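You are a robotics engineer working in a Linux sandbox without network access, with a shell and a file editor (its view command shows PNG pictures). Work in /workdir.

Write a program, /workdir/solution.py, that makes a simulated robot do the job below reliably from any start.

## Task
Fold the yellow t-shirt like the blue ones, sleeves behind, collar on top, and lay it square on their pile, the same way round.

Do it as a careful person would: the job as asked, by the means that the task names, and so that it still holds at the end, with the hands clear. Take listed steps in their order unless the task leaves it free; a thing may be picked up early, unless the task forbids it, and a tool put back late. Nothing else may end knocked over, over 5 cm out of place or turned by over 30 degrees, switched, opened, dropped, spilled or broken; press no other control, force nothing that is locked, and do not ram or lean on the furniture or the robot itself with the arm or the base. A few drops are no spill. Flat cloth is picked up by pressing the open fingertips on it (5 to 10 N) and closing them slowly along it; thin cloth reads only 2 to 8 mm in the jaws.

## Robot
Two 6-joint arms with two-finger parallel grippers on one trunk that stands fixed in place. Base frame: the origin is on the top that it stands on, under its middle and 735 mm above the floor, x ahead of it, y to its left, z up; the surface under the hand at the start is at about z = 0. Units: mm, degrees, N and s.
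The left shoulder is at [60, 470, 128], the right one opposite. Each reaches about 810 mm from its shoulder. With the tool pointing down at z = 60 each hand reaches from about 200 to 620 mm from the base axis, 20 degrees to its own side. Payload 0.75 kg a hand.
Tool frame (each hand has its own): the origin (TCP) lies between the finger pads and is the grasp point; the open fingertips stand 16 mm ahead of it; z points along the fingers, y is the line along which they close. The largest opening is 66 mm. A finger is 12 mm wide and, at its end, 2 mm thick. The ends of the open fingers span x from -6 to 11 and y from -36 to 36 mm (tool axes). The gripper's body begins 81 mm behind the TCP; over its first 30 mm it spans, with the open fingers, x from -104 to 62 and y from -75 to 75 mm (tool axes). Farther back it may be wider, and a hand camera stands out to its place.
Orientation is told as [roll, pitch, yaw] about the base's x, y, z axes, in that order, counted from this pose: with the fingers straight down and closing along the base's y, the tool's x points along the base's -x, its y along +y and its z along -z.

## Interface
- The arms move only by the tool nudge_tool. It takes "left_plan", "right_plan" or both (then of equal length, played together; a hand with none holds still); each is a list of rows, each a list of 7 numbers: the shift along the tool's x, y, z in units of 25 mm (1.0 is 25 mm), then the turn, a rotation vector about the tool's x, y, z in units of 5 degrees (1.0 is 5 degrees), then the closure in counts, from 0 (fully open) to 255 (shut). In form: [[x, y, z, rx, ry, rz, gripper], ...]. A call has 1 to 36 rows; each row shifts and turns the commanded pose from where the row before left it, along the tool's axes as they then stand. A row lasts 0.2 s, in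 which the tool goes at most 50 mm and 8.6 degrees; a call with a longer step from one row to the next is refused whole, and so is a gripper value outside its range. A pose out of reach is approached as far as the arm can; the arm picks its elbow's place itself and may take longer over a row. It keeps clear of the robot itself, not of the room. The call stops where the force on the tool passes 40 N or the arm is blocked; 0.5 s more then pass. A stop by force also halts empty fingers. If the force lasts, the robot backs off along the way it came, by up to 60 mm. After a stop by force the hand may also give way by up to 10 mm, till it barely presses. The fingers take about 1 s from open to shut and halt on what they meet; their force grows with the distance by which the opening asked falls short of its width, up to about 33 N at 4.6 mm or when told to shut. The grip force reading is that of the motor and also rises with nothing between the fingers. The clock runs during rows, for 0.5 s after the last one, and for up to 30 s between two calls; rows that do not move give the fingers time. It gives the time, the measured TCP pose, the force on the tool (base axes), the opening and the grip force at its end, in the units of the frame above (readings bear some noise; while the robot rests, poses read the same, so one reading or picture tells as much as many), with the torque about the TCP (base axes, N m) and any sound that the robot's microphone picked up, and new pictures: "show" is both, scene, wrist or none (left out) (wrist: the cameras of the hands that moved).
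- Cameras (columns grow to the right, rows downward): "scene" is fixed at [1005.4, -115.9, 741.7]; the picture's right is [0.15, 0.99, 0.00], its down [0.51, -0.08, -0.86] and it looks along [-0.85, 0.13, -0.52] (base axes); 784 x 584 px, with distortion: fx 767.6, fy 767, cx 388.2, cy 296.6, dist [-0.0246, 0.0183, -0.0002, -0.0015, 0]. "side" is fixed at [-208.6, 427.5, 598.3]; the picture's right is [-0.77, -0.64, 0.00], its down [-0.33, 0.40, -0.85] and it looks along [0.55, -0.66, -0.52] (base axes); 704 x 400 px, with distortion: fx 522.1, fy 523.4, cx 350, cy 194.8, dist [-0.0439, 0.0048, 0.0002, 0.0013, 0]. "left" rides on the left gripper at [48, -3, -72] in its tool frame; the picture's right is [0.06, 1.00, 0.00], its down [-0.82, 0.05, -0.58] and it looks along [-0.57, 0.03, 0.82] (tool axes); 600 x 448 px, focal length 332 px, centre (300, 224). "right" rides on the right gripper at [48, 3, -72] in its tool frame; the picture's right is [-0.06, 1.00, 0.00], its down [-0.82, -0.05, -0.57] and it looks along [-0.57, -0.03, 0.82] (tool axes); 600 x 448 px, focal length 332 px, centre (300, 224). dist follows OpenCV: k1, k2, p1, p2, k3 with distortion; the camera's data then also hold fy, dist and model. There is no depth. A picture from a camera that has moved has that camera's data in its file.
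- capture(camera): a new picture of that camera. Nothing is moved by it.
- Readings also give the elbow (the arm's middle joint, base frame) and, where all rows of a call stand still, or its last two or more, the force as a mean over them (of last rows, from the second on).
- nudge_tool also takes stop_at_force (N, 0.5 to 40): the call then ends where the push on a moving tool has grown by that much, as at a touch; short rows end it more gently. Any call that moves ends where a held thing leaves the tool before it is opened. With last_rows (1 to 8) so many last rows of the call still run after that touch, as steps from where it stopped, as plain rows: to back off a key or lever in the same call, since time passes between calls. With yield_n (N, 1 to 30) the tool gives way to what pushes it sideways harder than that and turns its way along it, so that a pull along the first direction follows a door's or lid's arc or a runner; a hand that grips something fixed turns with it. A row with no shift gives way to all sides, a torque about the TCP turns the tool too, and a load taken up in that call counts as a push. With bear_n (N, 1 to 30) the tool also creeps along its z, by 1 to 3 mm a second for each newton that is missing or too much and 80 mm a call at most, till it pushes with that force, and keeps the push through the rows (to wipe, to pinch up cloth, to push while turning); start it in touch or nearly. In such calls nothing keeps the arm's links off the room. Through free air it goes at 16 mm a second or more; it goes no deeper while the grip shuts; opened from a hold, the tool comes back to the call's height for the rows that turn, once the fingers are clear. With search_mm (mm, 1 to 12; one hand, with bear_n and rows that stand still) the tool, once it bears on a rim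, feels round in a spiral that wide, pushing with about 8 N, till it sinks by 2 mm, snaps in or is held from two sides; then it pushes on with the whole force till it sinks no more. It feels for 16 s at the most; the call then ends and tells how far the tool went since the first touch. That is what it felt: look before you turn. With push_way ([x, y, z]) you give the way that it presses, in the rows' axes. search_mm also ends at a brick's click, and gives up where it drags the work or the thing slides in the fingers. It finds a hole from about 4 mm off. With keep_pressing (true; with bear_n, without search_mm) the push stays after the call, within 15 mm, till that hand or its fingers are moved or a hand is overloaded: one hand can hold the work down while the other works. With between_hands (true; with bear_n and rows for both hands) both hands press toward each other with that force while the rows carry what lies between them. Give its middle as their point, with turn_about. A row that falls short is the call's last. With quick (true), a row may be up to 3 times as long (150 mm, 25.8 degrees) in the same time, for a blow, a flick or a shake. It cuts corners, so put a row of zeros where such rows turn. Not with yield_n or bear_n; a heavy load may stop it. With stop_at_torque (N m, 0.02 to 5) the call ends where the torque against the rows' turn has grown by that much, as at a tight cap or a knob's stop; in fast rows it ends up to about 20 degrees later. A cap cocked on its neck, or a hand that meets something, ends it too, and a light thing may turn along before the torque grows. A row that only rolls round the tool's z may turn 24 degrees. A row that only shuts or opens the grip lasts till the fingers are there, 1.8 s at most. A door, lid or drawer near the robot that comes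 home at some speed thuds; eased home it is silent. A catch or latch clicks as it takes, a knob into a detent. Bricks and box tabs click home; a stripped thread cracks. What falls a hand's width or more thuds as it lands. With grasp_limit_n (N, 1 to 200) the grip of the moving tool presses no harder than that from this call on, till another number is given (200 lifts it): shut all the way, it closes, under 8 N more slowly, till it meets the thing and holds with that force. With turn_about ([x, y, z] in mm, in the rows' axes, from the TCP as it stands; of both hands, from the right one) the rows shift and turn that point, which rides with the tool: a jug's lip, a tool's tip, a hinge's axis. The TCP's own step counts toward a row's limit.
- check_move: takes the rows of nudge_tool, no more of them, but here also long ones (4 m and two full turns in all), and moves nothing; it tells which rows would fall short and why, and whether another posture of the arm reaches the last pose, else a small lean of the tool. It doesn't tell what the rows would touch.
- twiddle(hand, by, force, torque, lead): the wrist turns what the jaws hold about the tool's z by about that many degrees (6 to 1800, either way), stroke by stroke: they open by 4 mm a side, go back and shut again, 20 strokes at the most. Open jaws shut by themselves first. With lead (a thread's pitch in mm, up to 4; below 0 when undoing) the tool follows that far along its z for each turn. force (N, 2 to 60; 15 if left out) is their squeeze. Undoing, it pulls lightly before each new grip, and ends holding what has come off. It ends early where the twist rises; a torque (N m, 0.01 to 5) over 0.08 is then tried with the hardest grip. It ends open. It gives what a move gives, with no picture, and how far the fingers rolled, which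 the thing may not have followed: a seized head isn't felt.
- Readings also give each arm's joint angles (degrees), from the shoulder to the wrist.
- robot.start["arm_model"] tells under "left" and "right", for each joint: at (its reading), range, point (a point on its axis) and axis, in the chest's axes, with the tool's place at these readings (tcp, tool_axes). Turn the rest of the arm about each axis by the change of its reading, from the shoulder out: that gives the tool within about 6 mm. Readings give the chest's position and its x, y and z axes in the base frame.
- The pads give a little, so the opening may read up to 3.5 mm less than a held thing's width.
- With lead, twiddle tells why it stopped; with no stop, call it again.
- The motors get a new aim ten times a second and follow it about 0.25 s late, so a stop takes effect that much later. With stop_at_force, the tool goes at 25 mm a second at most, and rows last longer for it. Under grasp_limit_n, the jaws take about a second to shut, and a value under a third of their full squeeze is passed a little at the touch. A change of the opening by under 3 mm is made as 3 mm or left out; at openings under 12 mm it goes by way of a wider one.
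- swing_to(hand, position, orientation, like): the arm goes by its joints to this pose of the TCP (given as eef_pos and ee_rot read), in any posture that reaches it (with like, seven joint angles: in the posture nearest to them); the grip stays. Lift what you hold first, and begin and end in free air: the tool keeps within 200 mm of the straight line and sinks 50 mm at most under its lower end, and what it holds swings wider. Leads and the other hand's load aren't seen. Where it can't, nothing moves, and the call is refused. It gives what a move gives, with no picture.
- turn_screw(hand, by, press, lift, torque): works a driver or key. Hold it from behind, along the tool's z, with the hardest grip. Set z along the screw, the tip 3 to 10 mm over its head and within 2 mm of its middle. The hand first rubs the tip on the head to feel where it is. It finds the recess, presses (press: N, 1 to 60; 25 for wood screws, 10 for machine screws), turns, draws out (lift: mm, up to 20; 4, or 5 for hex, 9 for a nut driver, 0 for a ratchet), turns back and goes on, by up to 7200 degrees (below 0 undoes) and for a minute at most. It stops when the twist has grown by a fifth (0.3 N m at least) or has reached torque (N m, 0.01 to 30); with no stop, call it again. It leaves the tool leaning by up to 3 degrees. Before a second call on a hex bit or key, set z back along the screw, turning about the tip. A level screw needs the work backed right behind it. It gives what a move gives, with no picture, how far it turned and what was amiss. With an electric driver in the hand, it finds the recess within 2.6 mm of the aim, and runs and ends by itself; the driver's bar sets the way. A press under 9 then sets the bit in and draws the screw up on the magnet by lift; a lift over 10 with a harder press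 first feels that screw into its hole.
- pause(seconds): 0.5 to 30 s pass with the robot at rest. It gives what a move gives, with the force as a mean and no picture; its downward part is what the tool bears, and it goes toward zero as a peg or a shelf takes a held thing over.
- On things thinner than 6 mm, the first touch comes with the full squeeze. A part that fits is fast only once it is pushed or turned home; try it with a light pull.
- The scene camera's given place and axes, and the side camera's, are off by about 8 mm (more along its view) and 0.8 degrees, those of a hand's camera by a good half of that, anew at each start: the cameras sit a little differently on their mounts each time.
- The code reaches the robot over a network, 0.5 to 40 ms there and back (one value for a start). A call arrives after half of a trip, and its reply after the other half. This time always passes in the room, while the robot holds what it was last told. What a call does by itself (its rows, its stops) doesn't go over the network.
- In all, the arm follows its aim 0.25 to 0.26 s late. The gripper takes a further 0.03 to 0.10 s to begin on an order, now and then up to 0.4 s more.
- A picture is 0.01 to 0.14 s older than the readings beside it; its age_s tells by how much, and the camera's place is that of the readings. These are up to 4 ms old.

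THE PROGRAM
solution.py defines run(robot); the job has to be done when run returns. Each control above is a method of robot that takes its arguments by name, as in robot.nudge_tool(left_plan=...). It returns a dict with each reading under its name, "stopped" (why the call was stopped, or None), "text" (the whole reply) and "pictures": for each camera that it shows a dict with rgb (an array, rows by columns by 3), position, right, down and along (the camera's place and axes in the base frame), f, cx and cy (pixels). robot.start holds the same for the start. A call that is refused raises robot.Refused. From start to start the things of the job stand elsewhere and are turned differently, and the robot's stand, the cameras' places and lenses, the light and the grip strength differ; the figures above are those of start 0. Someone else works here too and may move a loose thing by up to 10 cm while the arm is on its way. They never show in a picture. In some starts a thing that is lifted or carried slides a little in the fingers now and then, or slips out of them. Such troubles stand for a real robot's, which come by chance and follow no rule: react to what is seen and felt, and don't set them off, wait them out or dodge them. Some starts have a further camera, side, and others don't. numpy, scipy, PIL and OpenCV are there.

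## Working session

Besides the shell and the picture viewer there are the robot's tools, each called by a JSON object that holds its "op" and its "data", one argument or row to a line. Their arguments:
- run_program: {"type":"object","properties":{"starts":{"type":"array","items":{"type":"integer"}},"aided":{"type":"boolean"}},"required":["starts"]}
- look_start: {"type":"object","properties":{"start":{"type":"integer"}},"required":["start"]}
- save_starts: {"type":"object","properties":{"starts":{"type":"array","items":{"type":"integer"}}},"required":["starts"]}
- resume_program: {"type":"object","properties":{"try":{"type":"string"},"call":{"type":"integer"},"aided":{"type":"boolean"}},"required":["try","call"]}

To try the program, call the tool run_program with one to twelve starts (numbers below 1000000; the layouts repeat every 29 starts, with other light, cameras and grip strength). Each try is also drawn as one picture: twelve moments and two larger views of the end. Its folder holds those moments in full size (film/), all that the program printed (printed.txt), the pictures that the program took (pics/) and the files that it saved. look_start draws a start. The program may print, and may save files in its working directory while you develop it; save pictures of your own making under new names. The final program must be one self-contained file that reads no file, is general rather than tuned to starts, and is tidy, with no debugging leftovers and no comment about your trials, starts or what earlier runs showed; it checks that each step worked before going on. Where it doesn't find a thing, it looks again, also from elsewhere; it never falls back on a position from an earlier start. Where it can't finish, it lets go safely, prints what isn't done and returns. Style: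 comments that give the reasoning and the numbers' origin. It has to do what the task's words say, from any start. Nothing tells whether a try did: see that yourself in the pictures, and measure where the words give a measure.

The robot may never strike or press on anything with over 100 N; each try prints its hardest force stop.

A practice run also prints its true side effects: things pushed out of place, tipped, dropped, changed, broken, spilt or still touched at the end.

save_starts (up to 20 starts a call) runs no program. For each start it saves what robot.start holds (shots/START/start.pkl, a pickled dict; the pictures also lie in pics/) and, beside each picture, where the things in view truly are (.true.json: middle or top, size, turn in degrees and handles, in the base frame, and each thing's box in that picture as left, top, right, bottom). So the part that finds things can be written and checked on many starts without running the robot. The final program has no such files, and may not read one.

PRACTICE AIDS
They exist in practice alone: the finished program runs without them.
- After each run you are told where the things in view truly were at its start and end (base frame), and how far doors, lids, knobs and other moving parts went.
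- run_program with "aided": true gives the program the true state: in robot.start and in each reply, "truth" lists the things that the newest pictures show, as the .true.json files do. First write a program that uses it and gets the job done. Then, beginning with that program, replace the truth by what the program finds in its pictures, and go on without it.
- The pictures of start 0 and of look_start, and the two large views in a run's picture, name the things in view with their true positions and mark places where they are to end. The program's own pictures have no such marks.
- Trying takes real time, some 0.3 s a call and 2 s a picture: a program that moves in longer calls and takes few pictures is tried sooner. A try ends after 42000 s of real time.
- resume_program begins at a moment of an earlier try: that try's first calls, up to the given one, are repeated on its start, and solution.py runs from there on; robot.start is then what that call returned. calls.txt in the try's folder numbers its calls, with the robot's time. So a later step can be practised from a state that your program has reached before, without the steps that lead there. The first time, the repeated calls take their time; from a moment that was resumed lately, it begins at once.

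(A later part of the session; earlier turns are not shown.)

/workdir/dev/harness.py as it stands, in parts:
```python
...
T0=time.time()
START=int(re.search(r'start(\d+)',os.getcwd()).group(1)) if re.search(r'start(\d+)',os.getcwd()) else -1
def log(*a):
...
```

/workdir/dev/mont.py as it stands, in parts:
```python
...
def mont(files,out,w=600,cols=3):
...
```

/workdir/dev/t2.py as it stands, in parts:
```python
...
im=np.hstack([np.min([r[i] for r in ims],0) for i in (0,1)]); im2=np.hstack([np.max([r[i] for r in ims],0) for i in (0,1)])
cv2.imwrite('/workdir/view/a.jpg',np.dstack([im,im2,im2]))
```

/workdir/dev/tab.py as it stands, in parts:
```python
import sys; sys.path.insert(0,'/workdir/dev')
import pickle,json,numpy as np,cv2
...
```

```bash
cd /workdir; for s in 4 1 20 19 15 11; do echo $s $(grep -E '^pinch|^half' runs/009_start$s/log.txt | cut -c1-40|tr '\n' ' '); grep -E 'stopped|reach' runs/009_start$s/log.txt | cut -c1-300; done; cat > dev/crop.py <<'E'
import sys,glob,cv2,numpy as np,os,re
sys.path.insert(0,'/workdir/dev'); from mont import mont
# usage: crop.py width cols files...   (top_* pictures are cropped to the middle of the table)
fs=[]
for a in sys.argv[3:]:
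    g=sorted(glob.glob(a)); fs+=g or [None]
ims=[]
for f in fs:
    if f is None: ims.append(np.zeros((30,40,3),np.uint8)); continue
    im=cv2.imread(f)
    if os.path.basename(f).startswith('top'): im=im[60:420,150:630].copy()
    w=int(sys.argv[1]); s=min(w/im.shape[1],w*.75/im.shape[0]); im=cv2.resize(im,None,fx=s,fy=s,interpolation=cv2.INTER_AREA if s<1 else cv2.INTER_CUBIC)
    m=re.search(r'start(\d+)',f); cv2.putText(im,(m.group(1)+' ' if m else '')+os.path.basename(f)[:-4],(4,14),0,0.5,(0,0,255),2); ims.append(im)
mont(ims,'/workdir/view/a.jpg',int(sys.argv[1]),int(sys.argv[2]))
E
python3 dev/crop.py 440 4 runs/009_start{4,1,20,19,15,11}/{*taut_scene.jpg,top_1.jpg,*hang_scene.jpg,top_2.jpg}
```

```text
4 pinch {'left': 4.3, 'right': 3.1} half 138.94366476336342 pinch {'left': 2.8, 'right': 4.3} half 111.19786285912518
  c39 t=49.3 (+0.9 sim, 17 real) 28 {'stop_at_force': 3} l:[459, 173, 368] F[-13, 8, -14] w4.3 r:[448, -142, 384] F[-11, -9, -13] w3.1 ["stopped in row 2 (right hand): the force on the tool changed by as much as was asked; the commanded pose now lies on the row's line, as far along as t"]
  c64 t=98.5 (+4.0 sim, 41 real) 25  l:[314, 108, 217] F[5, -8, 2] w2.8 r:[274, -138, 217] F[3, 7, 2] w4.0 ['left hand out of reach, approached as far as the arm can: row 17 (row 17: joint 6 at its end (1 is at the shoulder); short by 24.0 mm and 2.0 degrees)']
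  c67 t=101.3 (+1.2 sim, 4 real) 7  l:[312, 106, 215] F[4, -8, 1] w65.7 r:[245, -136, 207] F[4, 8, 0] w66.0 ['left hand out of reach, approached as far as the arm can: row 1 (row 1: joint 6 at its end (1 is at the shoulder); short by 31.0 mm and 1.0 degrees)']
1 pinch {'left': 4.8, 'right': 3.1} half 136.99287130223232 pinch {'left': 3.5, 'right': 4.0} half 100.21286806505057
  c8 t=13.5 (+0.9 sim, 17 real) 28 {'stop_at_force': 4} l:[452, 152, 376] F[5, -4, 6] w4.6 r:[454, -145, 375] F[-12, -10, -13] w2.9 ["stopped in row 2 (left hand): the force on the tool changed by as much as was asked; the commanded pose now lies on the row's line, as far along as th"]
  c11 t=16.9 (+3.4 sim, 70 real) 14  l:[173, 112, 41] F[1, 0, 4] w4.6 r:[175, -166, 50] F[1, 1, 5] w2.9 ['right hand out of reach, approached as far as the arm can: row 14 (row 14: joint 6 at its end (1 is at the shoulder); short by 12.0 mm and 1.0 degrees']
  c33 t=58.3 (+5.7 sim, 57 real) 25  l:[181, 82, 111] F[0, -1, 4] w3.3 r:[197, -132, 141] F[-1, 2, 3] w3.7 ['right hand out of reach, approached as far as the arm can: row 21 (row 21: joint 6 at its end (1 is at the shoulder); short by 44.0 mm and 1.0 degrees']
  c36 t=60.9 (+1.3 sim, 4 real) 4  l:[156, 86, 107] F[1, -1, -4] w66.0 r:[186, -132, 138] F[4, 8, -1] w65.8 ['right hand out of reach, approached as far as the arm can: row 1 (row 1: joint 6 at its end (1 is at the shoulder); short by 23.0 mm and 0.0 degrees)']
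20 pinch {'left': 4.5, 'right': 2.9} half 137.545935975462 pinch {'left': 3.5, 'right': 3.2} half 124.85908755981696
  c8 t=13.5 (+1.1 sim, 19 real) 28 {'stop_at_force': 5} l:[452, 154, 378] F[-9, 6, -8] w4.5 r:[444, -147, 382] F[-8, -6, -8] w2.6 ["stopped in row 2 (right hand): the force on the tool changed by as much as was asked; the commanded pose now lies on the row's line, as far along as t"]
  c11 t=16.7 (+3.2 sim, 73 real) 14  l:[227, 112, 91] F[1, -2, 3] w4.5 r:[243, -168, 104] F[5, 8, 0] w2.6 ['right hand out of reach, approached as far as the arm can: row 12 (row 12: joint 6 at its end (1 is at the shoulder); short by 27.0 mm and 5.0 degrees']
19 pinch {'left': 8.7, 'right': 2.8} half 151.84177594584142 pinch {'left': 3.4, 'right': 4.3} half 122.2110695520053
  c39 t=55.4 (+2.8 sim, 49 real) 28 {'stop_at_force': 6} l:[429, 166, 386] F[-11, 5, -13] w4.7 r:[425, -165, 387] F[-12, -6, -13] w2.8 ["stopped in row 11 (left hand): the force on the tool changed by as much as was asked; the commanded pose now lies on the row's line, as far along as t"]
  c42 t=58.8 (+3.4 sim, 54 real) 14  l:[182, 124, 48] F[0, -3, 5] w4.7 r:[188, -192, 51] F[0, 3, 3] w2.8 ['right hand out of reach, approached as far as the arm can: row 14 (row 14: joint 6 at its end (1 is at the shoulder); short by 13.0 mm and 2.0 degrees']
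15 pinch {'left': 5.0, 'right': 3.2} half 137.70114357146377 pinch {'left': 4.2, 'right': 3.6} half 99.74491685129512
  c39 t=57.2 (+1.0 sim, 10 real) 28 {'stop_at_force': 4} l:[456, 149, 381] F[-3, 1, -4] w4.8 r:[450, -150, 373] F[-12, -10, -13] w3.2 ["stopped in row 2 (left hand): the force on the tool changed by as much as was asked; the commanded pose now lies on the row's line, as far along as th"]
  c42 t=60.5 (+3.3 sim, 34 real) 14  l:[166, 103, 44] F[0, -1, 4] w4.8 r:[192, -177, 53] F[1, 2, 4] w3.2 ['right hand out of reach, approached as far as the arm can: row 14 (row 14: joint 6 at its end (1 is at the shoulder); short by 25.0 mm and 4.0 degrees']
  c63 t=100.6 (+5.1 sim, 50 real) 25  l:[192, 74, 138] F[2, -1, 4] w3.6 r:[220, -146, 138] F[0, 2, 2] w3.6 ['right hand out of reach, approached as far as the arm can: row 20 (row 20: joint 6 at its end (1 is at the shoulder); short by 7.0 mm and 0.0 degrees)']
  c66 t=103.9 (+1.3 sim, 5 real) 4  l:[162, 75, 134] F[2, -4, 1] w66.0 r:[218, -148, 134] F[1, 6, 2] w65.6 ['right hand out of reach, approached as far as the arm can: row 1 (row 1: joint 6 at its end (1 is at the shoulder); short by 29.0 mm and 4.0 degrees)']
11 pinch {'left': 5.2, 'right': 2.9} half 140.6648157959612 pinch {'left': 3.6, 'right': 3.8} half 104.65430902606454
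  c39 t=48.2 (+1.0 sim, 21 real) 28 {'stop_at_force': 5} l:[453, 153, 377] F[-10, 8, -10] w5.2 r:[452, -154, 379] F[-12, -11, -14] w2.5 ["stopped in row 2 (right hand): the force on the tool changed by as much as was asked; the commanded pose now lies on the row's line, as far along as t"]
  c42 t=51.6 (+3.4 sim, 69 real) 14  l:[167, 110, 40] F[0, -1, 4] w5.2 r:[185, -170, 60] F[0, 1, 4] w2.5 ['right hand out of reach, approached as far as the arm can: row 14 (row 14: joint 6 at its end (1 is at the shoulder); short by 23.0 mm and 4.0 degrees']
  c63 t=88.0 (+5.3 sim, 54 real) 36  l:[177, 80, 106] F[0, -2, 3] w3.4 r:[189, -142, 120] F[2, 2, 3] w3.3 ['right hand out of reach, approached as far as the arm can: row 24 (row 24: joint 6 at its end (1 is at the shoulder); short by 13.0 mm and 0.0 degrees']
  c66 t=90.6 (+1.4 sim, 6 real) 3  l:[110, 87, 113] F[1, -2, -6] w66.0 r:[129, -147, 132] F[4, 8, -1] w66.0 ['right hand out of reach, approached as far as the arm can: row 2 (row 2: joint 6 at its end (1 is at the shoulder); short by 13.0 mm and 0.0 degrees)']
```

View /workdir/view/a.jpg

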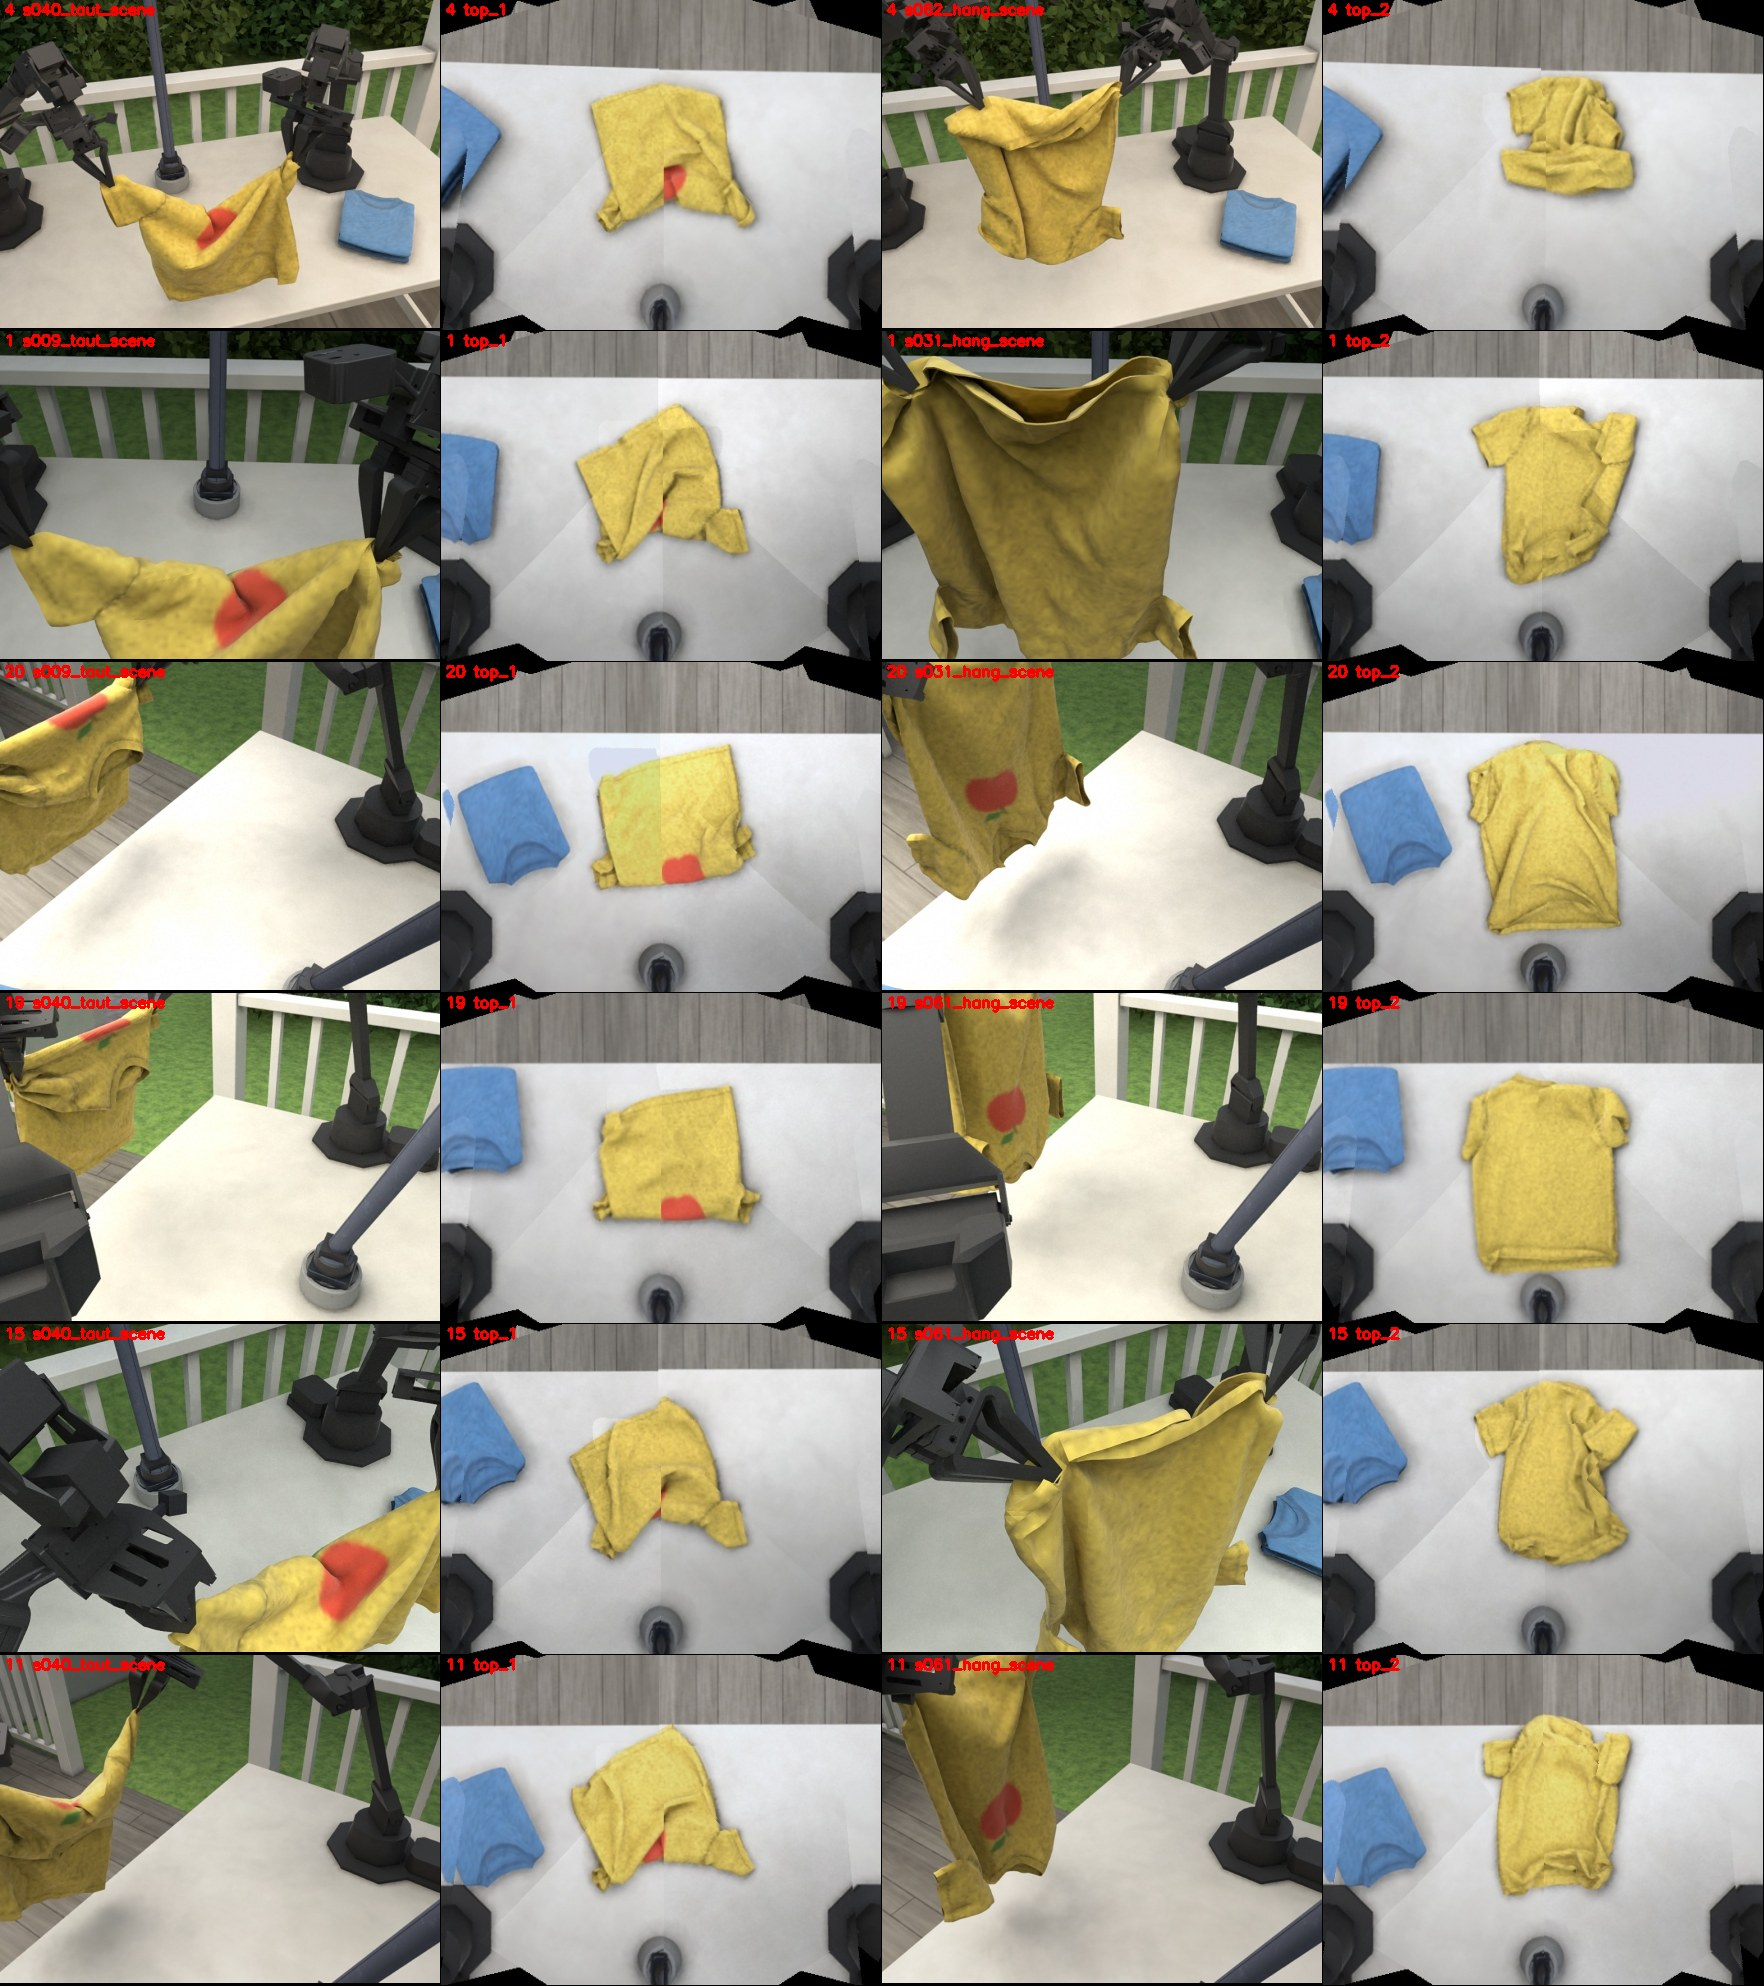

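```bash
cd /workdir && ls && wc -l src/* dev/* && cat src/a_arm.py
```

```text
__pycache__
cal
dev
pics
runs
shots
solution.py
src
start0
view
  316 src/a_arm.py
   93 src/b_see.py
   77 src/c_move.py
   94 src/d_grip.py
   42 dev/ba0.py
   21 dev/ba1.py
   50 dev/ba2.py
   14 dev/crop.py
   44 dev/design.py
   33 dev/design2.py
   22 dev/e1.py
   18 dev/e2.py
   15 dev/e3.py
   17 dev/e4.py
   30 dev/e5.py
   46 dev/harness.py
   95 dev/lib0.py
    2 dev/mk.sh
   15 dev/mont.py
   14 dev/sheet0.py
   17 dev/t1.py
   15 dev/t2.py
   27 dev/tab.py
 1117 total
import itertools

import cv2
import numpy as np
from scipy.spatial.transform import Rotation

HANDS = ("left", "right")
SIDE = {"left": 1, "right": -1}
OTHER = {"left": "right", "right": "left"}
UP = np.array([0.0, 0.0, 1.0])


# ---------------------------------------------------------------- geometry

def unit(v):
    v = np.asarray(v, float)
    return v / max(np.linalg.norm(v), 1e-9)


def heading(degrees):
    return np.array([np.cos(np.radians(degrees)), np.sin(np.radians(degrees))])


def bearing(v):
    return np.degrees(np.arctan2(v[1], v[0]))


def across(v):
    """The level vector a quarter turn to the left of v."""
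    return np.array([-v[1], v[0]])


def at(xy, z=0.0):
    return np.array([xy[0], xy[1], z], float)


def turn(axis, degrees):
    """Rotation matrix about an axis."""
    x, y, z = unit(axis)
    k = np.array([[0, -z, y], [z, 0, -x], [-y, x, 0]])
    a = np.radians(degrees)
    return np.eye(3) + np.sin(a) * k + (1 - np.cos(a)) * k @ k


def turn_between(a, b):
    """Rotation vector (degrees, in a's axes) that takes the frame a to b."""
    return Rotation.from_matrix(a.T @ b).as_rotvec(degrees=True)


def blend(a, b, t):
    """The frame that lies the fraction t of the way from a to b."""
    return a @ Rotation.from_rotvec(turn_between(a, b) * t, degrees=True).as_matrix()


# -------------------------------------------------------------- kinematics
# Link lengths and joint ranges are those of robot.start["arm_model"].

UPPER_ARM, FOREARM, WRIST_TO_TCP = 306.0, 300.0, 199.7
UPPER_ARM_CRANK = 11.22       # degrees that the elbow stands ahead of the upright at reading 0
JOINT_RANGE = np.array([[-175, 175], [-104, 70], [2, 178], [-175, 175], [-105, 126], [-175, 175]])
TIP = 16.0                    # fingertips ahead of the TCP
X, Y, Z = np.eye(3)
FINGERS_DOWN = np.diag([-1.0, 1.0, -1.0])


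def shoulder(hand):
    return np.array([60.0, 470.0 * SIDE[hand], 128.0])


def chain(hand, q):
    """Elbow, wrist, TCP and tool axes at the six joint angles q."""
    s = SIDE[hand]
    swing = turn(Z, -s * q[0])
    fore = swing @ turn(Y, q[1] + q[2] - 90)
    elbow = shoulder(hand) + swing @ turn(Y, q[1] + UPPER_ARM_CRANK) @ Z * UPPER_ARM
    wrist = elbow + FOREARM * fore[:, 0]
    g = fore @ turn(X, -s * q[3]) @ turn(Y, q[4]) @ turn(X, -s * q[5])
    return elbow, wrist, wrist + WRIST_TO_TCP * g[:, 0], np.c_[-g[:, 2], g[:, 1], g[:, 0]]


def forward(hand, q):
    return chain(hand, q)[2:]


def inverse(hand, p, axes):
    """Joint angles for a tool pose, elbow up and wrist bent downward. A pose beyond
    the arm's length gives an elbow angle under its range, by a degree for each mm."""
    s = SIDE[hand]
    w = p - WRIST_TO_TCP * axes[:, 2] - shoulder(hand)
    out, dist = np.hypot(w[0], w[1]), np.linalg.norm(w)
    cosine = (UPPER_ARM ** 2 + dist ** 2 - FOREARM ** 2) / (2 * UPPER_ARM * dist)
    upper = np.arctan2(w[2], out) + np.arccos(np.clip(cosine, -1, 1))
    fore = np.degrees(np.arctan2(w[2] - UPPER_ARM * np.sin(upper), out - UPPER_ARM * np.cos(upper)))
    q1 = 90 - np.degrees(upper) - UPPER_ARM_CRANK
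    q2 = 90 - q1 - fore - max(0.0, dist - UPPER_ARM - FOREARM)
    g = (turn(Z, bearing(w)) @ turn(Y, -fore)).T @ np.c_[axes[:, 2], axes[:, 1], -axes[:, 0]]
    roll, bend, spin = np.degrees([np.arctan2(g[1, 0], -g[2, 0]), np.arccos(np.clip(g[0, 0], -1, 1)),
                                   np.arctan2(g[0, 1], g[0, 2])])
    return np.array([-s * bearing(w), q1, q2, -s * roll, bend, -s * spin])


def slack(q):
    """Degrees to the nearest end of a joint's range. The elbow counts as at its end
    at 22 degrees (10 mm short of straight), the wrist at a bend of 12 degrees (where its
    two rolls line up), the forearm at a roll of 110 (beyond, the hand is upside down)."""
    return min((q - JOINT_RANGE[:, 0]).min(), (JOINT_RANGE[:, 1] - q).min(),
               q[2] - 22, q[4] - 12, 110 - abs(q[3]))


# The hand as balls in the tool frame (x, y, z, radius): fingers, the rail that they run
# on (75 mm to each side), the motor (to x = -104), the camera and the wrist.
HAND_BALLS = np.array([[0, 0, -5, 22], [0, 22, -45, 24], [0, -22, -45, 24], [0, 50, -98, 28],
                       [0, -50, -98, 28], [0, 0, -105, 40], [-68, 0, -105, 38], [52, 0, -85, 32],
                       [0, 0, -155, 42], [0, 0, -200, 45]], float)


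def arm_balls(hand, q):
    """Balls (x, y, z, radius) that cover the moving arm; the hand's come first."""
    elbow, wrist, p, axes = chain(hand, q)
    links = [(wrist + (elbow - wrist) * t, 42) for t in np.linspace(0.17, 1, 6)]
    links += [(elbow + (shoulder(hand) - elbow) * t, 45) for t in np.linspace(0.2, 1, 5)]
    return np.vstack([np.c_[p + HAND_BALLS[:, :3] @ axes.T, HAND_BALLS[:, 3]]] + [[*c, r] for c, r in links])


def gap(a, b):
    """Least distance between two sets of balls."""
    return (np.linalg.norm(a[:, None, :3] - b[None, :, :3], axis=2) - a[:, None, 3] - b[None, :, 3]).min()


# The trunk is a pole on a round foot; each arm stands on a plate.
POLE_FOOT, ARM_PLATE = 45.0, 110.0
POLE_BALLS = np.array([[0, 0, 20, 50]] + [[0, 0, z, 28] for z in range(60, 700, 35)] + [[20, 0, 740, 70]], float)
BASE_BALLS = np.array([[60, y, z, r] for y in (470, -470) for z, r in ((-30, 110), (60, 75), (125, 65))], float)
FIXED_BALLS = np.vstack([POLE_BALLS, BASE_BALLS])

# A hand camera's place and its axes (right, down, along) in the tool frame.
CAMERA_PLACE = {hand: np.array([48.0, -3.0 * SIDE[hand], -72.0]) for hand in HANDS}
CAMERA_AXES = {hand: Rotation.from_matrix(np.transpose(
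    [[0.06 * s, 1, 0], [-0.82, 0.05 * s, -0.575], [-0.57, 0.03 * s, 0.82]])).as_matrix() for hand, s in SIDE.items()}


def camera_pose(hand, place, target, top):
    """The tool pose that puts the camera at a place, looking at a target, with the
    picture's top toward the compass bearing top."""
    along = unit(np.subtract(target, place))
    down = -unit(at(heading(top)) - along * (at(heading(top)) @ along))
    axes = np.c_[np.cross(down, along), down, along] @ CAMERA_AXES[hand].T
    return place - axes @ CAMERA_PLACE[hand], axes


class Trouble(Exception):
    """A step did not work out; the caller lets go and looks again."""


class Arms:
    """Moves the hands by their true poses: the readings plus each joint's zero error."""

    def __init__(self, robot):
        self.robot = robot
        self.state = robot.start
        self.zero_error = {hand: np.zeros(6) for hand in HANDS}
        self.mount_error = {hand: np.zeros(6) for hand in HANDS}
        self.closure = {hand: 0 for hand in HANDS}

    def read_pose(self, hand):
        axes = Rotation.from_euler("xyz", self.state[hand + "_ee_rot"], degrees=True).as_matrix()
        return np.array(self.state[hand + "_eef_pos"], float), axes @ FINGERS_DOWN

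    def joints(self, hand):
        return inverse(hand, *self.read_pose(hand)) + self.zero_error[hand]

    def pose(self, hand):
        return forward(hand, self.joints(hand))

    def width(self, hand):
        return self.state[hand + "_width"]

    def rows(self, hand, path, closure):
        """Rows that lead along a path of true joint angles. They start from the measured
        pose, so that sag and friction never add up from one call to the next."""
        p, axes = self.read_pose(hand)
        rows = []
        for q, count in zip(path, np.broadcast_to(closure, len(path))):
            new_p, new_axes = forward(hand, q - self.zero_error[hand])
            step = np.r_[axes.T @ (new_p - p) / 25, turn_between(axes, new_axes) / 5]
            rows.append([float(v) for v in step] + [int(count)])
            p, axes = new_p, new_axes
        return rows

    def call(self, rows, **options):
        """Plays rows, 36 to a call. Tells whether they all ran."""
        for first in range(0, len(next(iter(rows.values()))), 36):
            plans = {hand + "_plan": plan[first:first + 36] for hand, plan in rows.items()}
            self.state = self.robot.nudge_tool(**plans, **options)
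            for hand in rows:
                self.closure[hand] = plans[hand + "_plan"][-1][6]
            if self.state["stopped"] or "out of reach" in self.state["text"]:
                return False
        return True

    def play(self, paths, closure=None, step=45.0, **options):
        """Moves hands together through lists of joint angles. Rows are put in between
        where a step would be longer than step mm or than a row's 8.6 degrees."""
        paths = {hand: [self.joints(hand)] + list(path) for hand, path in paths.items()}
        most = 24.0 if options.get("quick") else 8.0
        fine = {hand: [] for hand in paths}
        for i in range(len(next(iter(paths.values()))) - 1):
            for parts in itertools.count(1):
                legs = {hand: np.linspace(path[i], path[i + 1], parts + 1) for hand, path in paths.items()}
                poses = [[forward(hand, q) for q in leg] for hand, leg in legs.items()]
                if all(np.linalg.norm(b[0] - a[0]) <= step and np.linalg.norm(turn_between(a[1], b[1])) <= most
                       for leg in poses for a, b in zip(leg, leg[1:])):
                    break
            for hand, leg in legs.items():
                fine[hand].extend(leg[1:])
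        closure = closure or {}
        return self.call({hand: self.rows(hand, path, closure.get(hand, self.closure[hand]))
                          for hand, path in fine.items()}, **options)

    def line(self, goals, step=40.0, **options):
        """Moves hands together on straight lines to tool poses."""
        now = {hand: self.pose(hand) for hand in goals}
        parts = int(max(max(np.linalg.norm(p - now[hand][0]) / step,
                            np.linalg.norm(turn_between(now[hand][1], axes)) / 7.5)
                        for hand, (p, axes) in goals.items())) + 1
        return self.play({hand: [inverse(hand, now[hand][0] + (p - now[hand][0]) * t, blend(now[hand][1], axes, t))
                                 for t in np.linspace(0, 1, parts + 1)[1:]]
                          for hand, (p, axes) in goals.items()}, **options)

    def still(self, closures, count=1, **options):
        """Rows that stand still and only set the fingers."""
        return self.call({hand: [[0.0] * 6 + [int(c)] for c in np.broadcast_to(closure, count)]
                          for hand, closure in closures.items()}, **options)

    def shoot(self, hand):
        return View(self, hand, self.robot.capture(camera=hand)["pictures"][hand])


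class View:
    """One picture of a hand camera, with the joint angles at which it was taken."""

    def __init__(self, arms, hand, picture):
        self.hand, self.rgb, self.f = hand, np.asarray(picture["rgb"]), picture["f"]
        self.centre = np.array([picture["cx"], picture["cy"]]) - 0.5
        self.read = {h: inverse(h, *arms.read_pose(h)) for h in HANDS}
        p, axes = forward(hand, self.read[hand])
        given = Rotation.from_matrix(np.transpose([picture[k] for k in ("right", "down", "along")])).as_matrix()
        self.mount = axes.T @ (picture["position"] - p), axes.T @ given
        self.locate(arms.zero_error[hand], arms.mount_error[hand])

    def locate(self, zero_error, mount_error):
        p, axes = forward(self.hand, self.read[self.hand] + zero_error)
        self.place = p + axes @ (self.mount[0] + mount_error[:3])
        self.axes = axes @ self.mount[1] @ Rotation.from_rotvec(mount_error[3:], degrees=True).as_matrix()

    def pixels(self, points):
        local = (points - self.place) @ self.axes
        return local[..., :2] / np.maximum(local[..., 2:], 1.0) * self.f + self.centre

    def rays(self, pixels):
        """Unit rays in the camera's own axes."""
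        rays = np.c_[(pixels - self.centre) / self.f, np.ones(len(pixels))]
        return rays / np.linalg.norm(rays, axis=1, keepdims=True)


# ------------------------------------------------------------- calibration

def match_views(views):
    """SIFT matches between all pairs of views: the two views' numbers and the two rays."""
    sift = cv2.SIFT_create(1500, contrastThreshold=0.012)
    found = []
    for view in views:
        # The arms move from view to view, so nothing on them or at their outline may count.
        allowed = cv2.erode(view.clear.astype(np.uint8), np.ones((11, 11), np.uint8))
        points, looks = sift.detectAndCompute(cv2.cvtColor(view.rgb, cv2.COLOR_RGB2GRAY), allowed)
        found.append(None if len(points) < 10 else
                     (view.rays(np.array([k.pt for k in points])), np.sqrt(looks / looks.sum(1, keepdims=True))))
    matches = []
    for i, j in itertools.combinations([i for i, f in enumerate(found) if f], 2):
        alike = found[i][1] @ found[j][1].T
        best = alike.argmax(1)
        second, first = np.sqrt(np.maximum(2 - 2 * np.partition(alike, -2, axis=1)[:, -2:], 0)).T
        good = np.flatnonzero((first < 0.75 * second) & (alike.argmax(0)[best] == np.arange(len(best))))
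        # At most 60 a pair, so that two nearly equal views do not outvote the rest.
        good = good[np.argsort((first / (second + 1e-9))[good])[:60]]
        matches += [(i, j, found[i][0][k], found[j][0][best[k]]) for k in good]
    return [np.array(column) for column in zip(*matches)]


def calibrate(arms, views):
    """Finds the joints' zero errors and the cameras' mounting errors: with the right ones,
    the two rays to a thing seen in two views meet. Returns the share of matches that do."""
    first, second, rays_a, rays_b = match_views(views)

    def misses(x):
        for view in views:
            view.locate(*x.reshape(2, 2, 6)[HANDS.index(view.hand)])
        places, axes = np.array([v.place for v in views]), np.array([v.axes for v in views])
        a, b = np.einsum("nij,nj->ni", axes[first], rays_a), np.einsum("nij,nj->ni", axes[second], rays_b)
        base = places[second] - places[first]
        na, nb = np.cross(base, a), np.cross(base, b)
        return views[0].f * (na * b).sum(1) / np.sqrt((na ** 2).sum(1) + (nb ** 2).sum(1) + 1e-6)

    # Expected sizes: the tool is said to be off by some mm and 2 to 6 degrees, which leaves
    # little to the big joints; a camera's mount by some 4 mm and half a degree.
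    spread = np.tile([1.0, 0.6, 0.6, 2, 2, 2, 3, 3, 3, 0.4, 0.4, 0.4], 2)
    x = np.zeros(24)
    for tolerance in np.repeat([20, 8, 3, 1.5], 4):      # pixels; false matches drop out as it narrows
        miss = misses(x)
        slope = np.stack([(misses(x + 1e-3 * e) - miss) / 1e-3 for e in np.eye(24)], 1)
        # Matches of one view share its joints' play, so they count as if good to 3 pixels only.
        weighted = slope.T / (1 + (miss / tolerance) ** 2) ** 2 / 3.0 ** 2
        x -= np.linalg.solve(weighted @ slope + np.diag(spread ** -2.0), weighted @ miss + x / spread ** 2)
    for hand, (zero_error, mount_error) in zip(HANDS, x.reshape(2, 2, 6)):
        arms.zero_error[hand], arms.mount_error[hand] = zero_error, mount_error
    return np.mean(np.abs(misses(x)) < 1.5)
```

```bash
cd /workdir && cat src/b_see.py src/c_move.py src/d_grip.py
```

```text
# ------------------------------------------------------------------ seeing
# Everything is read from a top view of the table that is put together from hand pictures.

CELL = 2.0                                   # mm a cell of the top view
MAP_X, MAP_Y = np.arange(-220, 780, CELL), np.arange(-780, 780, CELL)
MAP_POINTS = np.stack(np.broadcast_arrays(MAP_X[:, None], MAP_Y[None, :]), -1)


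def cells(xy):
    """(column, row) in the top view, as OpenCV counts them."""
    xy = np.asarray(xy, float)
    return np.stack([xy[..., 1] - MAP_Y[0], xy[..., 0] - MAP_X[0]], -1) / CELL


def places(cell):
    cell = np.asarray(cell, float)
    return np.stack([cell[..., 1] * CELL + MAP_X[0], cell[..., 0] * CELL + MAP_Y[0]], -1)


def sample(grid, xy):
    """The top view's values at places on the table."""
    c = np.rint(cells(xy)).astype(int)
    return grid[np.clip(c[..., 1], 0, grid.shape[0] - 1), np.clip(c[..., 0], 0, grid.shape[1] - 1)]


def disc(radius):
    size = 2 * int(radius) + 1
    return cv2.getStructuringElement(cv2.MORPH_ELLIPSE, (size, size))


def largest_patch(mask):
    count, labels, stats, _ = cv2.connectedComponentsWithStats(mask.astype(np.uint8))
    return labels == 1 + np.argmax(stats[1:, cv2.CC_STAT_AREA]) if count > 1 else np.zeros(mask.shape, bool)


def own_fingers(views):
    """The pixels that a camera's own open fingers hide: those that stay dark in all views."""
    light = np.percentile([v.rgb.max(2) for v in views], 85, axis=0)
    dark = cv2.morphologyEx((light < 0.55 * np.median(light[:100])).astype(np.uint8), cv2.MORPH_OPEN, disc(3))
    mask = np.zeros_like(dark)
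    middle = dark.shape[1] // 2
    for half in (np.s_[:, :middle], np.s_[:, middle:]):
        finger = np.zeros_like(dark)
        finger[half] = largest_patch(dark[half])
        if finger.any():
            cv2.fillConvexPoly(mask, cv2.convexHull(cv2.findNonZero(finger)), 1)
    return cv2.dilate(mask, disc(5)) > 0


def mark_clear(arms, view, fingers):
    """Notes on the view which pixels no part of the robot can hide."""
    other = OTHER[view.hand]
    hidden = fingers.astype(np.uint8)
    for *centre, radius in arm_balls(other, view.read[other] + arms.zero_error[other]):
        depth = (centre - view.place) @ view.axes[:, 2]
        distance = np.linalg.norm(centre - view.place)
        if depth > 0.4 * distance:       # else it is far outside the picture
            cv2.circle(hidden, tuple(np.int32(view.pixels(np.array(centre)))),
                       int((radius + 12) * view.f * distance / depth ** 2), 1, -1)
    view.clear = hidden == 0


def balanced(view):
    """The picture divided by the white of the table, which takes out the colour cast."""
    rgb = cv2.GaussianBlur(view.rgb.astype(np.float32), (0, 0), 0.6)
    low, high = rgb.min(2), rgb.max(2)
    pale = view.clear & (low > 0.68 * high)
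    pale &= high >= np.percentile(high[pale], 50) if pale.any() else False
    return rgb / (np.median(rgb[pale], axis=0) if pale.any() else np.float32(200))


def project(view, image, height):
    """An image of the view laid on the level plane at this height, and how well each cell
    is seen: 0 where hidden, and the more, the nearer and the more from above."""
    points = np.dstack([MAP_POINTS, np.full(MAP_POINTS.shape[:2], height)])
    pixels = view.pixels(points).astype(np.float32)
    seen = cv2.remap(view.clear.astype(np.float32), pixels, None, cv2.INTER_LINEAR) > 0.99
    distance = np.linalg.norm(points - view.place, axis=2)
    quality = seen * (view.place[2] - height) / distance * (500.0 / distance) ** 2
    return cv2.remap(image, pixels, None, cv2.INTER_LINEAR), quality.astype(np.float32)


def top_view(views, height=2.0):
    """The balanced colours of each cell from the view that sees it best."""
    colour = np.zeros(MAP_POINTS.shape[:2] + (3,), np.float32)
    best = np.zeros(MAP_POINTS.shape[:2], np.float32)
    for view in views:
        laid, quality = project(view, balanced(view), height)
        colour[quality > best] = laid[quality > best]
        best = np.maximum(best, quality)
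    return colour, best > 0


# ------------------------------------------------------------------ moving

# Poses (joint angles, the same for both arms) that spread each joint widely while the
# camera keeps the middle of the table in view: that tells the zero errors apart.
CALIBRATION_POSES = np.array([
    [40, 15, 65, 15, 105, -30], [85, 5, 50, -50, 110, -115], [75, -50, 140, -30, 45, -65],
    [85, -30, 115, -50, 65, -60], [-30, -50, 140, 80, 110, 90], [-10, 5, 75, 75, 100, 120],
    [20, 15, 85, 60, 85, 125], [50, -30, 130, 35, 40, 100], [55, -35, 125, 50, 35, 125],
    [25, -60, 150, 65, 40, 140]], float)
# Poses from which the two cameras between them see the whole table past their fingers.
SURVEY_POSES = np.array([[69, -15, 77, -18, 83, -139], [50, -10, 77, -29, 97, -125]], float)
# Out of the way: over the table's end, fingers 300 mm up.
REST_POSE = np.array([15, -20, 90, 0, 95, 0], float)


def clearance(joints, floor):
    """The least room that the arms have: to each other, the robot's fixed parts, and a
    level floor at this height."""
    balls = {hand: arm_balls(hand, q) for hand, q in joints.items()}
    room = [gap(*balls.values())] if len(balls) > 1 else []
    for b in balls.values():
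        room += [gap(b[:-5], FIXED_BALLS), (b[:-5, 2] - b[:-5, 3]).min() - floor]
    return min(room)


def travel(arms, goals, floor=110.0):
    """Takes empty hands to joint angles through free air: straight there if that is
    clear, else one after the other, else by way of the rest pose."""
    now = {hand: arms.joints(hand) for hand in HANDS}
    end = {**now, **goals}

    def resting(pose, hands):
        # The wrist may go on rolling toward its goal meanwhile.
        return {h: np.r_[REST_POSE[:5], (now[h][5] + end[h][5]) / 2] if h in hands else pose[h] for h in HANDS}

    routes = [[end]] + [[{**now, hand: end[hand]}, end] for hand in goals]
    routes += [[resting(now, goals), end]] + [[resting(now, HANDS), end]]
    routes += [[resting(now, HANDS), resting(end, [hand]), end] for hand in HANDS]

    def room(route):
        return min(clearance({h: a[h] + (b[h] - a[h]) * t for h in HANDS}, floor)
                   for a, b in zip([now] + route, route) for t in np.linspace(0, 1, 9))

    enough = min(15.0, clearance(now, floor) - 3, clearance(end, floor) - 3)
    route = next((r for r in routes if room(r) >= enough), None) or max(routes, key=room)
    moving = [h for h in HANDS if any(np.abs(pose[h] - now[h]).max() > 0.5 for pose in route)]
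    if moving and not arms.play({h: [pose[h] for pose in route] for h in moving}):
        raise Trouble("an arm was stopped on its way")


class Eyes:
    """Takes the hand pictures."""

    def __init__(self, arms):
        self.arms = arms
        self.fingers = {}

    def tour(self, poses):
        views = []
        for goals in poses:
            travel(self.arms, goals)
            views += [self.arms.shoot(hand) for hand in goals]
        for hand in HANDS:
            if hand not in self.fingers:
                self.fingers[hand] = own_fingers([v for v in views if v.hand == hand])
        for view in views:
            mark_clear(self.arms, view, self.fingers[view.hand])
        return views

    def calibrate(self):
        views = self.tour([{hand: q for hand in HANDS} for q in CALIBRATION_POSES])
        return views, calibrate(self.arms, views)

    def survey(self):
        return self.tour([{hand: q for hand in HANDS} for q in SURVEY_POSES])


# ---------------------------------------------------------------- gripping

SHUT = 255


def closure_for(opening):
    return int(round(255 * (1 - opening / 66.0)))


def tip_joints(hand, tip, axes):
    return inverse(hand, tip - TIP * axes[:, 2], axes)


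def reaching(hand, tip, axes):
    """Joint angles that bring the fingertips to a place, the tool leaning away from its
    shoulder just as far as the reach demands."""
    axis = -at(across(tip[:2] - shoulder(hand)[:2]))
    tries = (tip_joints(hand, tip, turn(axis, lean) @ axes) for lean in range(0, 100, 2))
    best = None
    for q in tries:
        if slack(q) >= 5:
            return q
        best = q if best is None or slack(q) > slack(best) else best
    return best


def pinch_axes(closing, lean=0.0, pitch=0.0):
    """Tool axes for fingers that close along a level direction. Leaning about that direction
    keeps both tips on the table; pitching turns the fingers to point along it."""
    y = at(unit(closing))
    return turn(np.cross(y, UP), pitch) @ turn(y, lean) @ np.c_[np.cross(y, -UP), y, -UP]


def pinch_options(hand, xy, closing, height=0.0):
    """The ways for a hand to pinch at a place, as (cost, joint angles), the cheapest first."""
    options = []
    for sign, lean in itertools.product((1, -1), range(-45, 46, 15)):
        axes = pinch_axes(sign * np.asarray(closing), lean)
        q, above = (tip_joints(hand, at(xy, height + up), axes) for up in (-8, 60))
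        balls = arm_balls(hand, q)
        if min(slack(q), slack(above)) > 4 and gap(balls[:-5], FIXED_BALLS) > 3:
            options.append((abs(lean) + 0.1 * abs(q[5]) + max(0, 25 - slack(q)), tip_joints(hand, at(xy, height), axes)))
    return sorted(options, key=lambda option: option[0])


def choose_pinches(targets):
    """Joint angles for one or two hands to pinch at once at (place, closing direction, height)."""
    best = None
    for choice in itertools.product(*(pinch_options(hand, *target) for hand, target in targets.items())):
        joints = {hand: q for hand, (_, q) in zip(targets, choice)}
        room = gap(*(arm_balls(hand, q) for hand, q in joints.items())) if len(joints) > 1 else 99
        cost = sum(c for c, _ in choice) + max(0, 40 - room)
        if room > 10 and (best is None or cost < best[0]):
            best = cost, joints
    return best


def tip_of(hand, q):
    p, axes = forward(hand, q)
    return p + TIP * axes[:, 2], axes


def carry(arms, tips, axes=None, step=40.0, **options):
    """Takes fingertips together along lists of places, the tools keeping their axes or
    turning evenly to the given ones."""
    start = {hand: tip_of(hand, arms.joints(hand)) for hand in tips}
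    ways = {hand: np.vstack([start[hand][0], way]) for hand, way in tips.items()}
    lengths = np.max([np.linalg.norm(np.diff(way, axis=0), axis=1) for way in ways.values()], axis=0)
    along = np.r_[0, np.cumsum(lengths + 1e-6)]
    stops = np.concatenate([np.linspace(a, b, int((b - a) / step) + 2)[1:] for a, b in zip(along, along[1:])])
    paths = {}
    for hand, way in ways.items():
        first = start[hand][1]
        last = (axes or {}).get(hand, first)
        paths[hand] = [reaching(hand, np.array([np.interp(s, along, way[:, k]) for k in range(3)]),
                                blend(first, last, s / along[-1])) for s in stops]
    return arms.play(paths, step=step + 8, **options)


def pinch(arms, joints, opening=50.0, force=6.0, hover=110.0):
    """Presses open fingertips on the cloth and closes them. Returns each hand's reading."""
    poses = {hand: tip_of(hand, q) for hand, q in joints.items()}
    goals = {hand: REST_POSE for hand in HANDS if hand not in joints and arms.closure[hand] < SHUT}
    goals.update({hand: reaching(hand, tip + UP * hover, axes) for hand, (tip, axes) in poses.items()})
    travel(arms, goals, floor=hover - 30)
    ajar = {hand: closure_for(opening) for hand in joints}
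    for height in (25, 8):
        carry(arms, {hand: [tip + UP * height] for hand, (tip, _) in poses.items()},
              {hand: axes for hand, (_, axes) in poses.items()}, closure=ajar)
    arms.still(ajar, 2, bear_n=force)
    arms.still({hand: np.linspace(ajar[hand], SHUT, 5)[1:] for hand in joints}, 4, bear_n=force)
    return {hand: arms.width(hand) for hand in joints}
```

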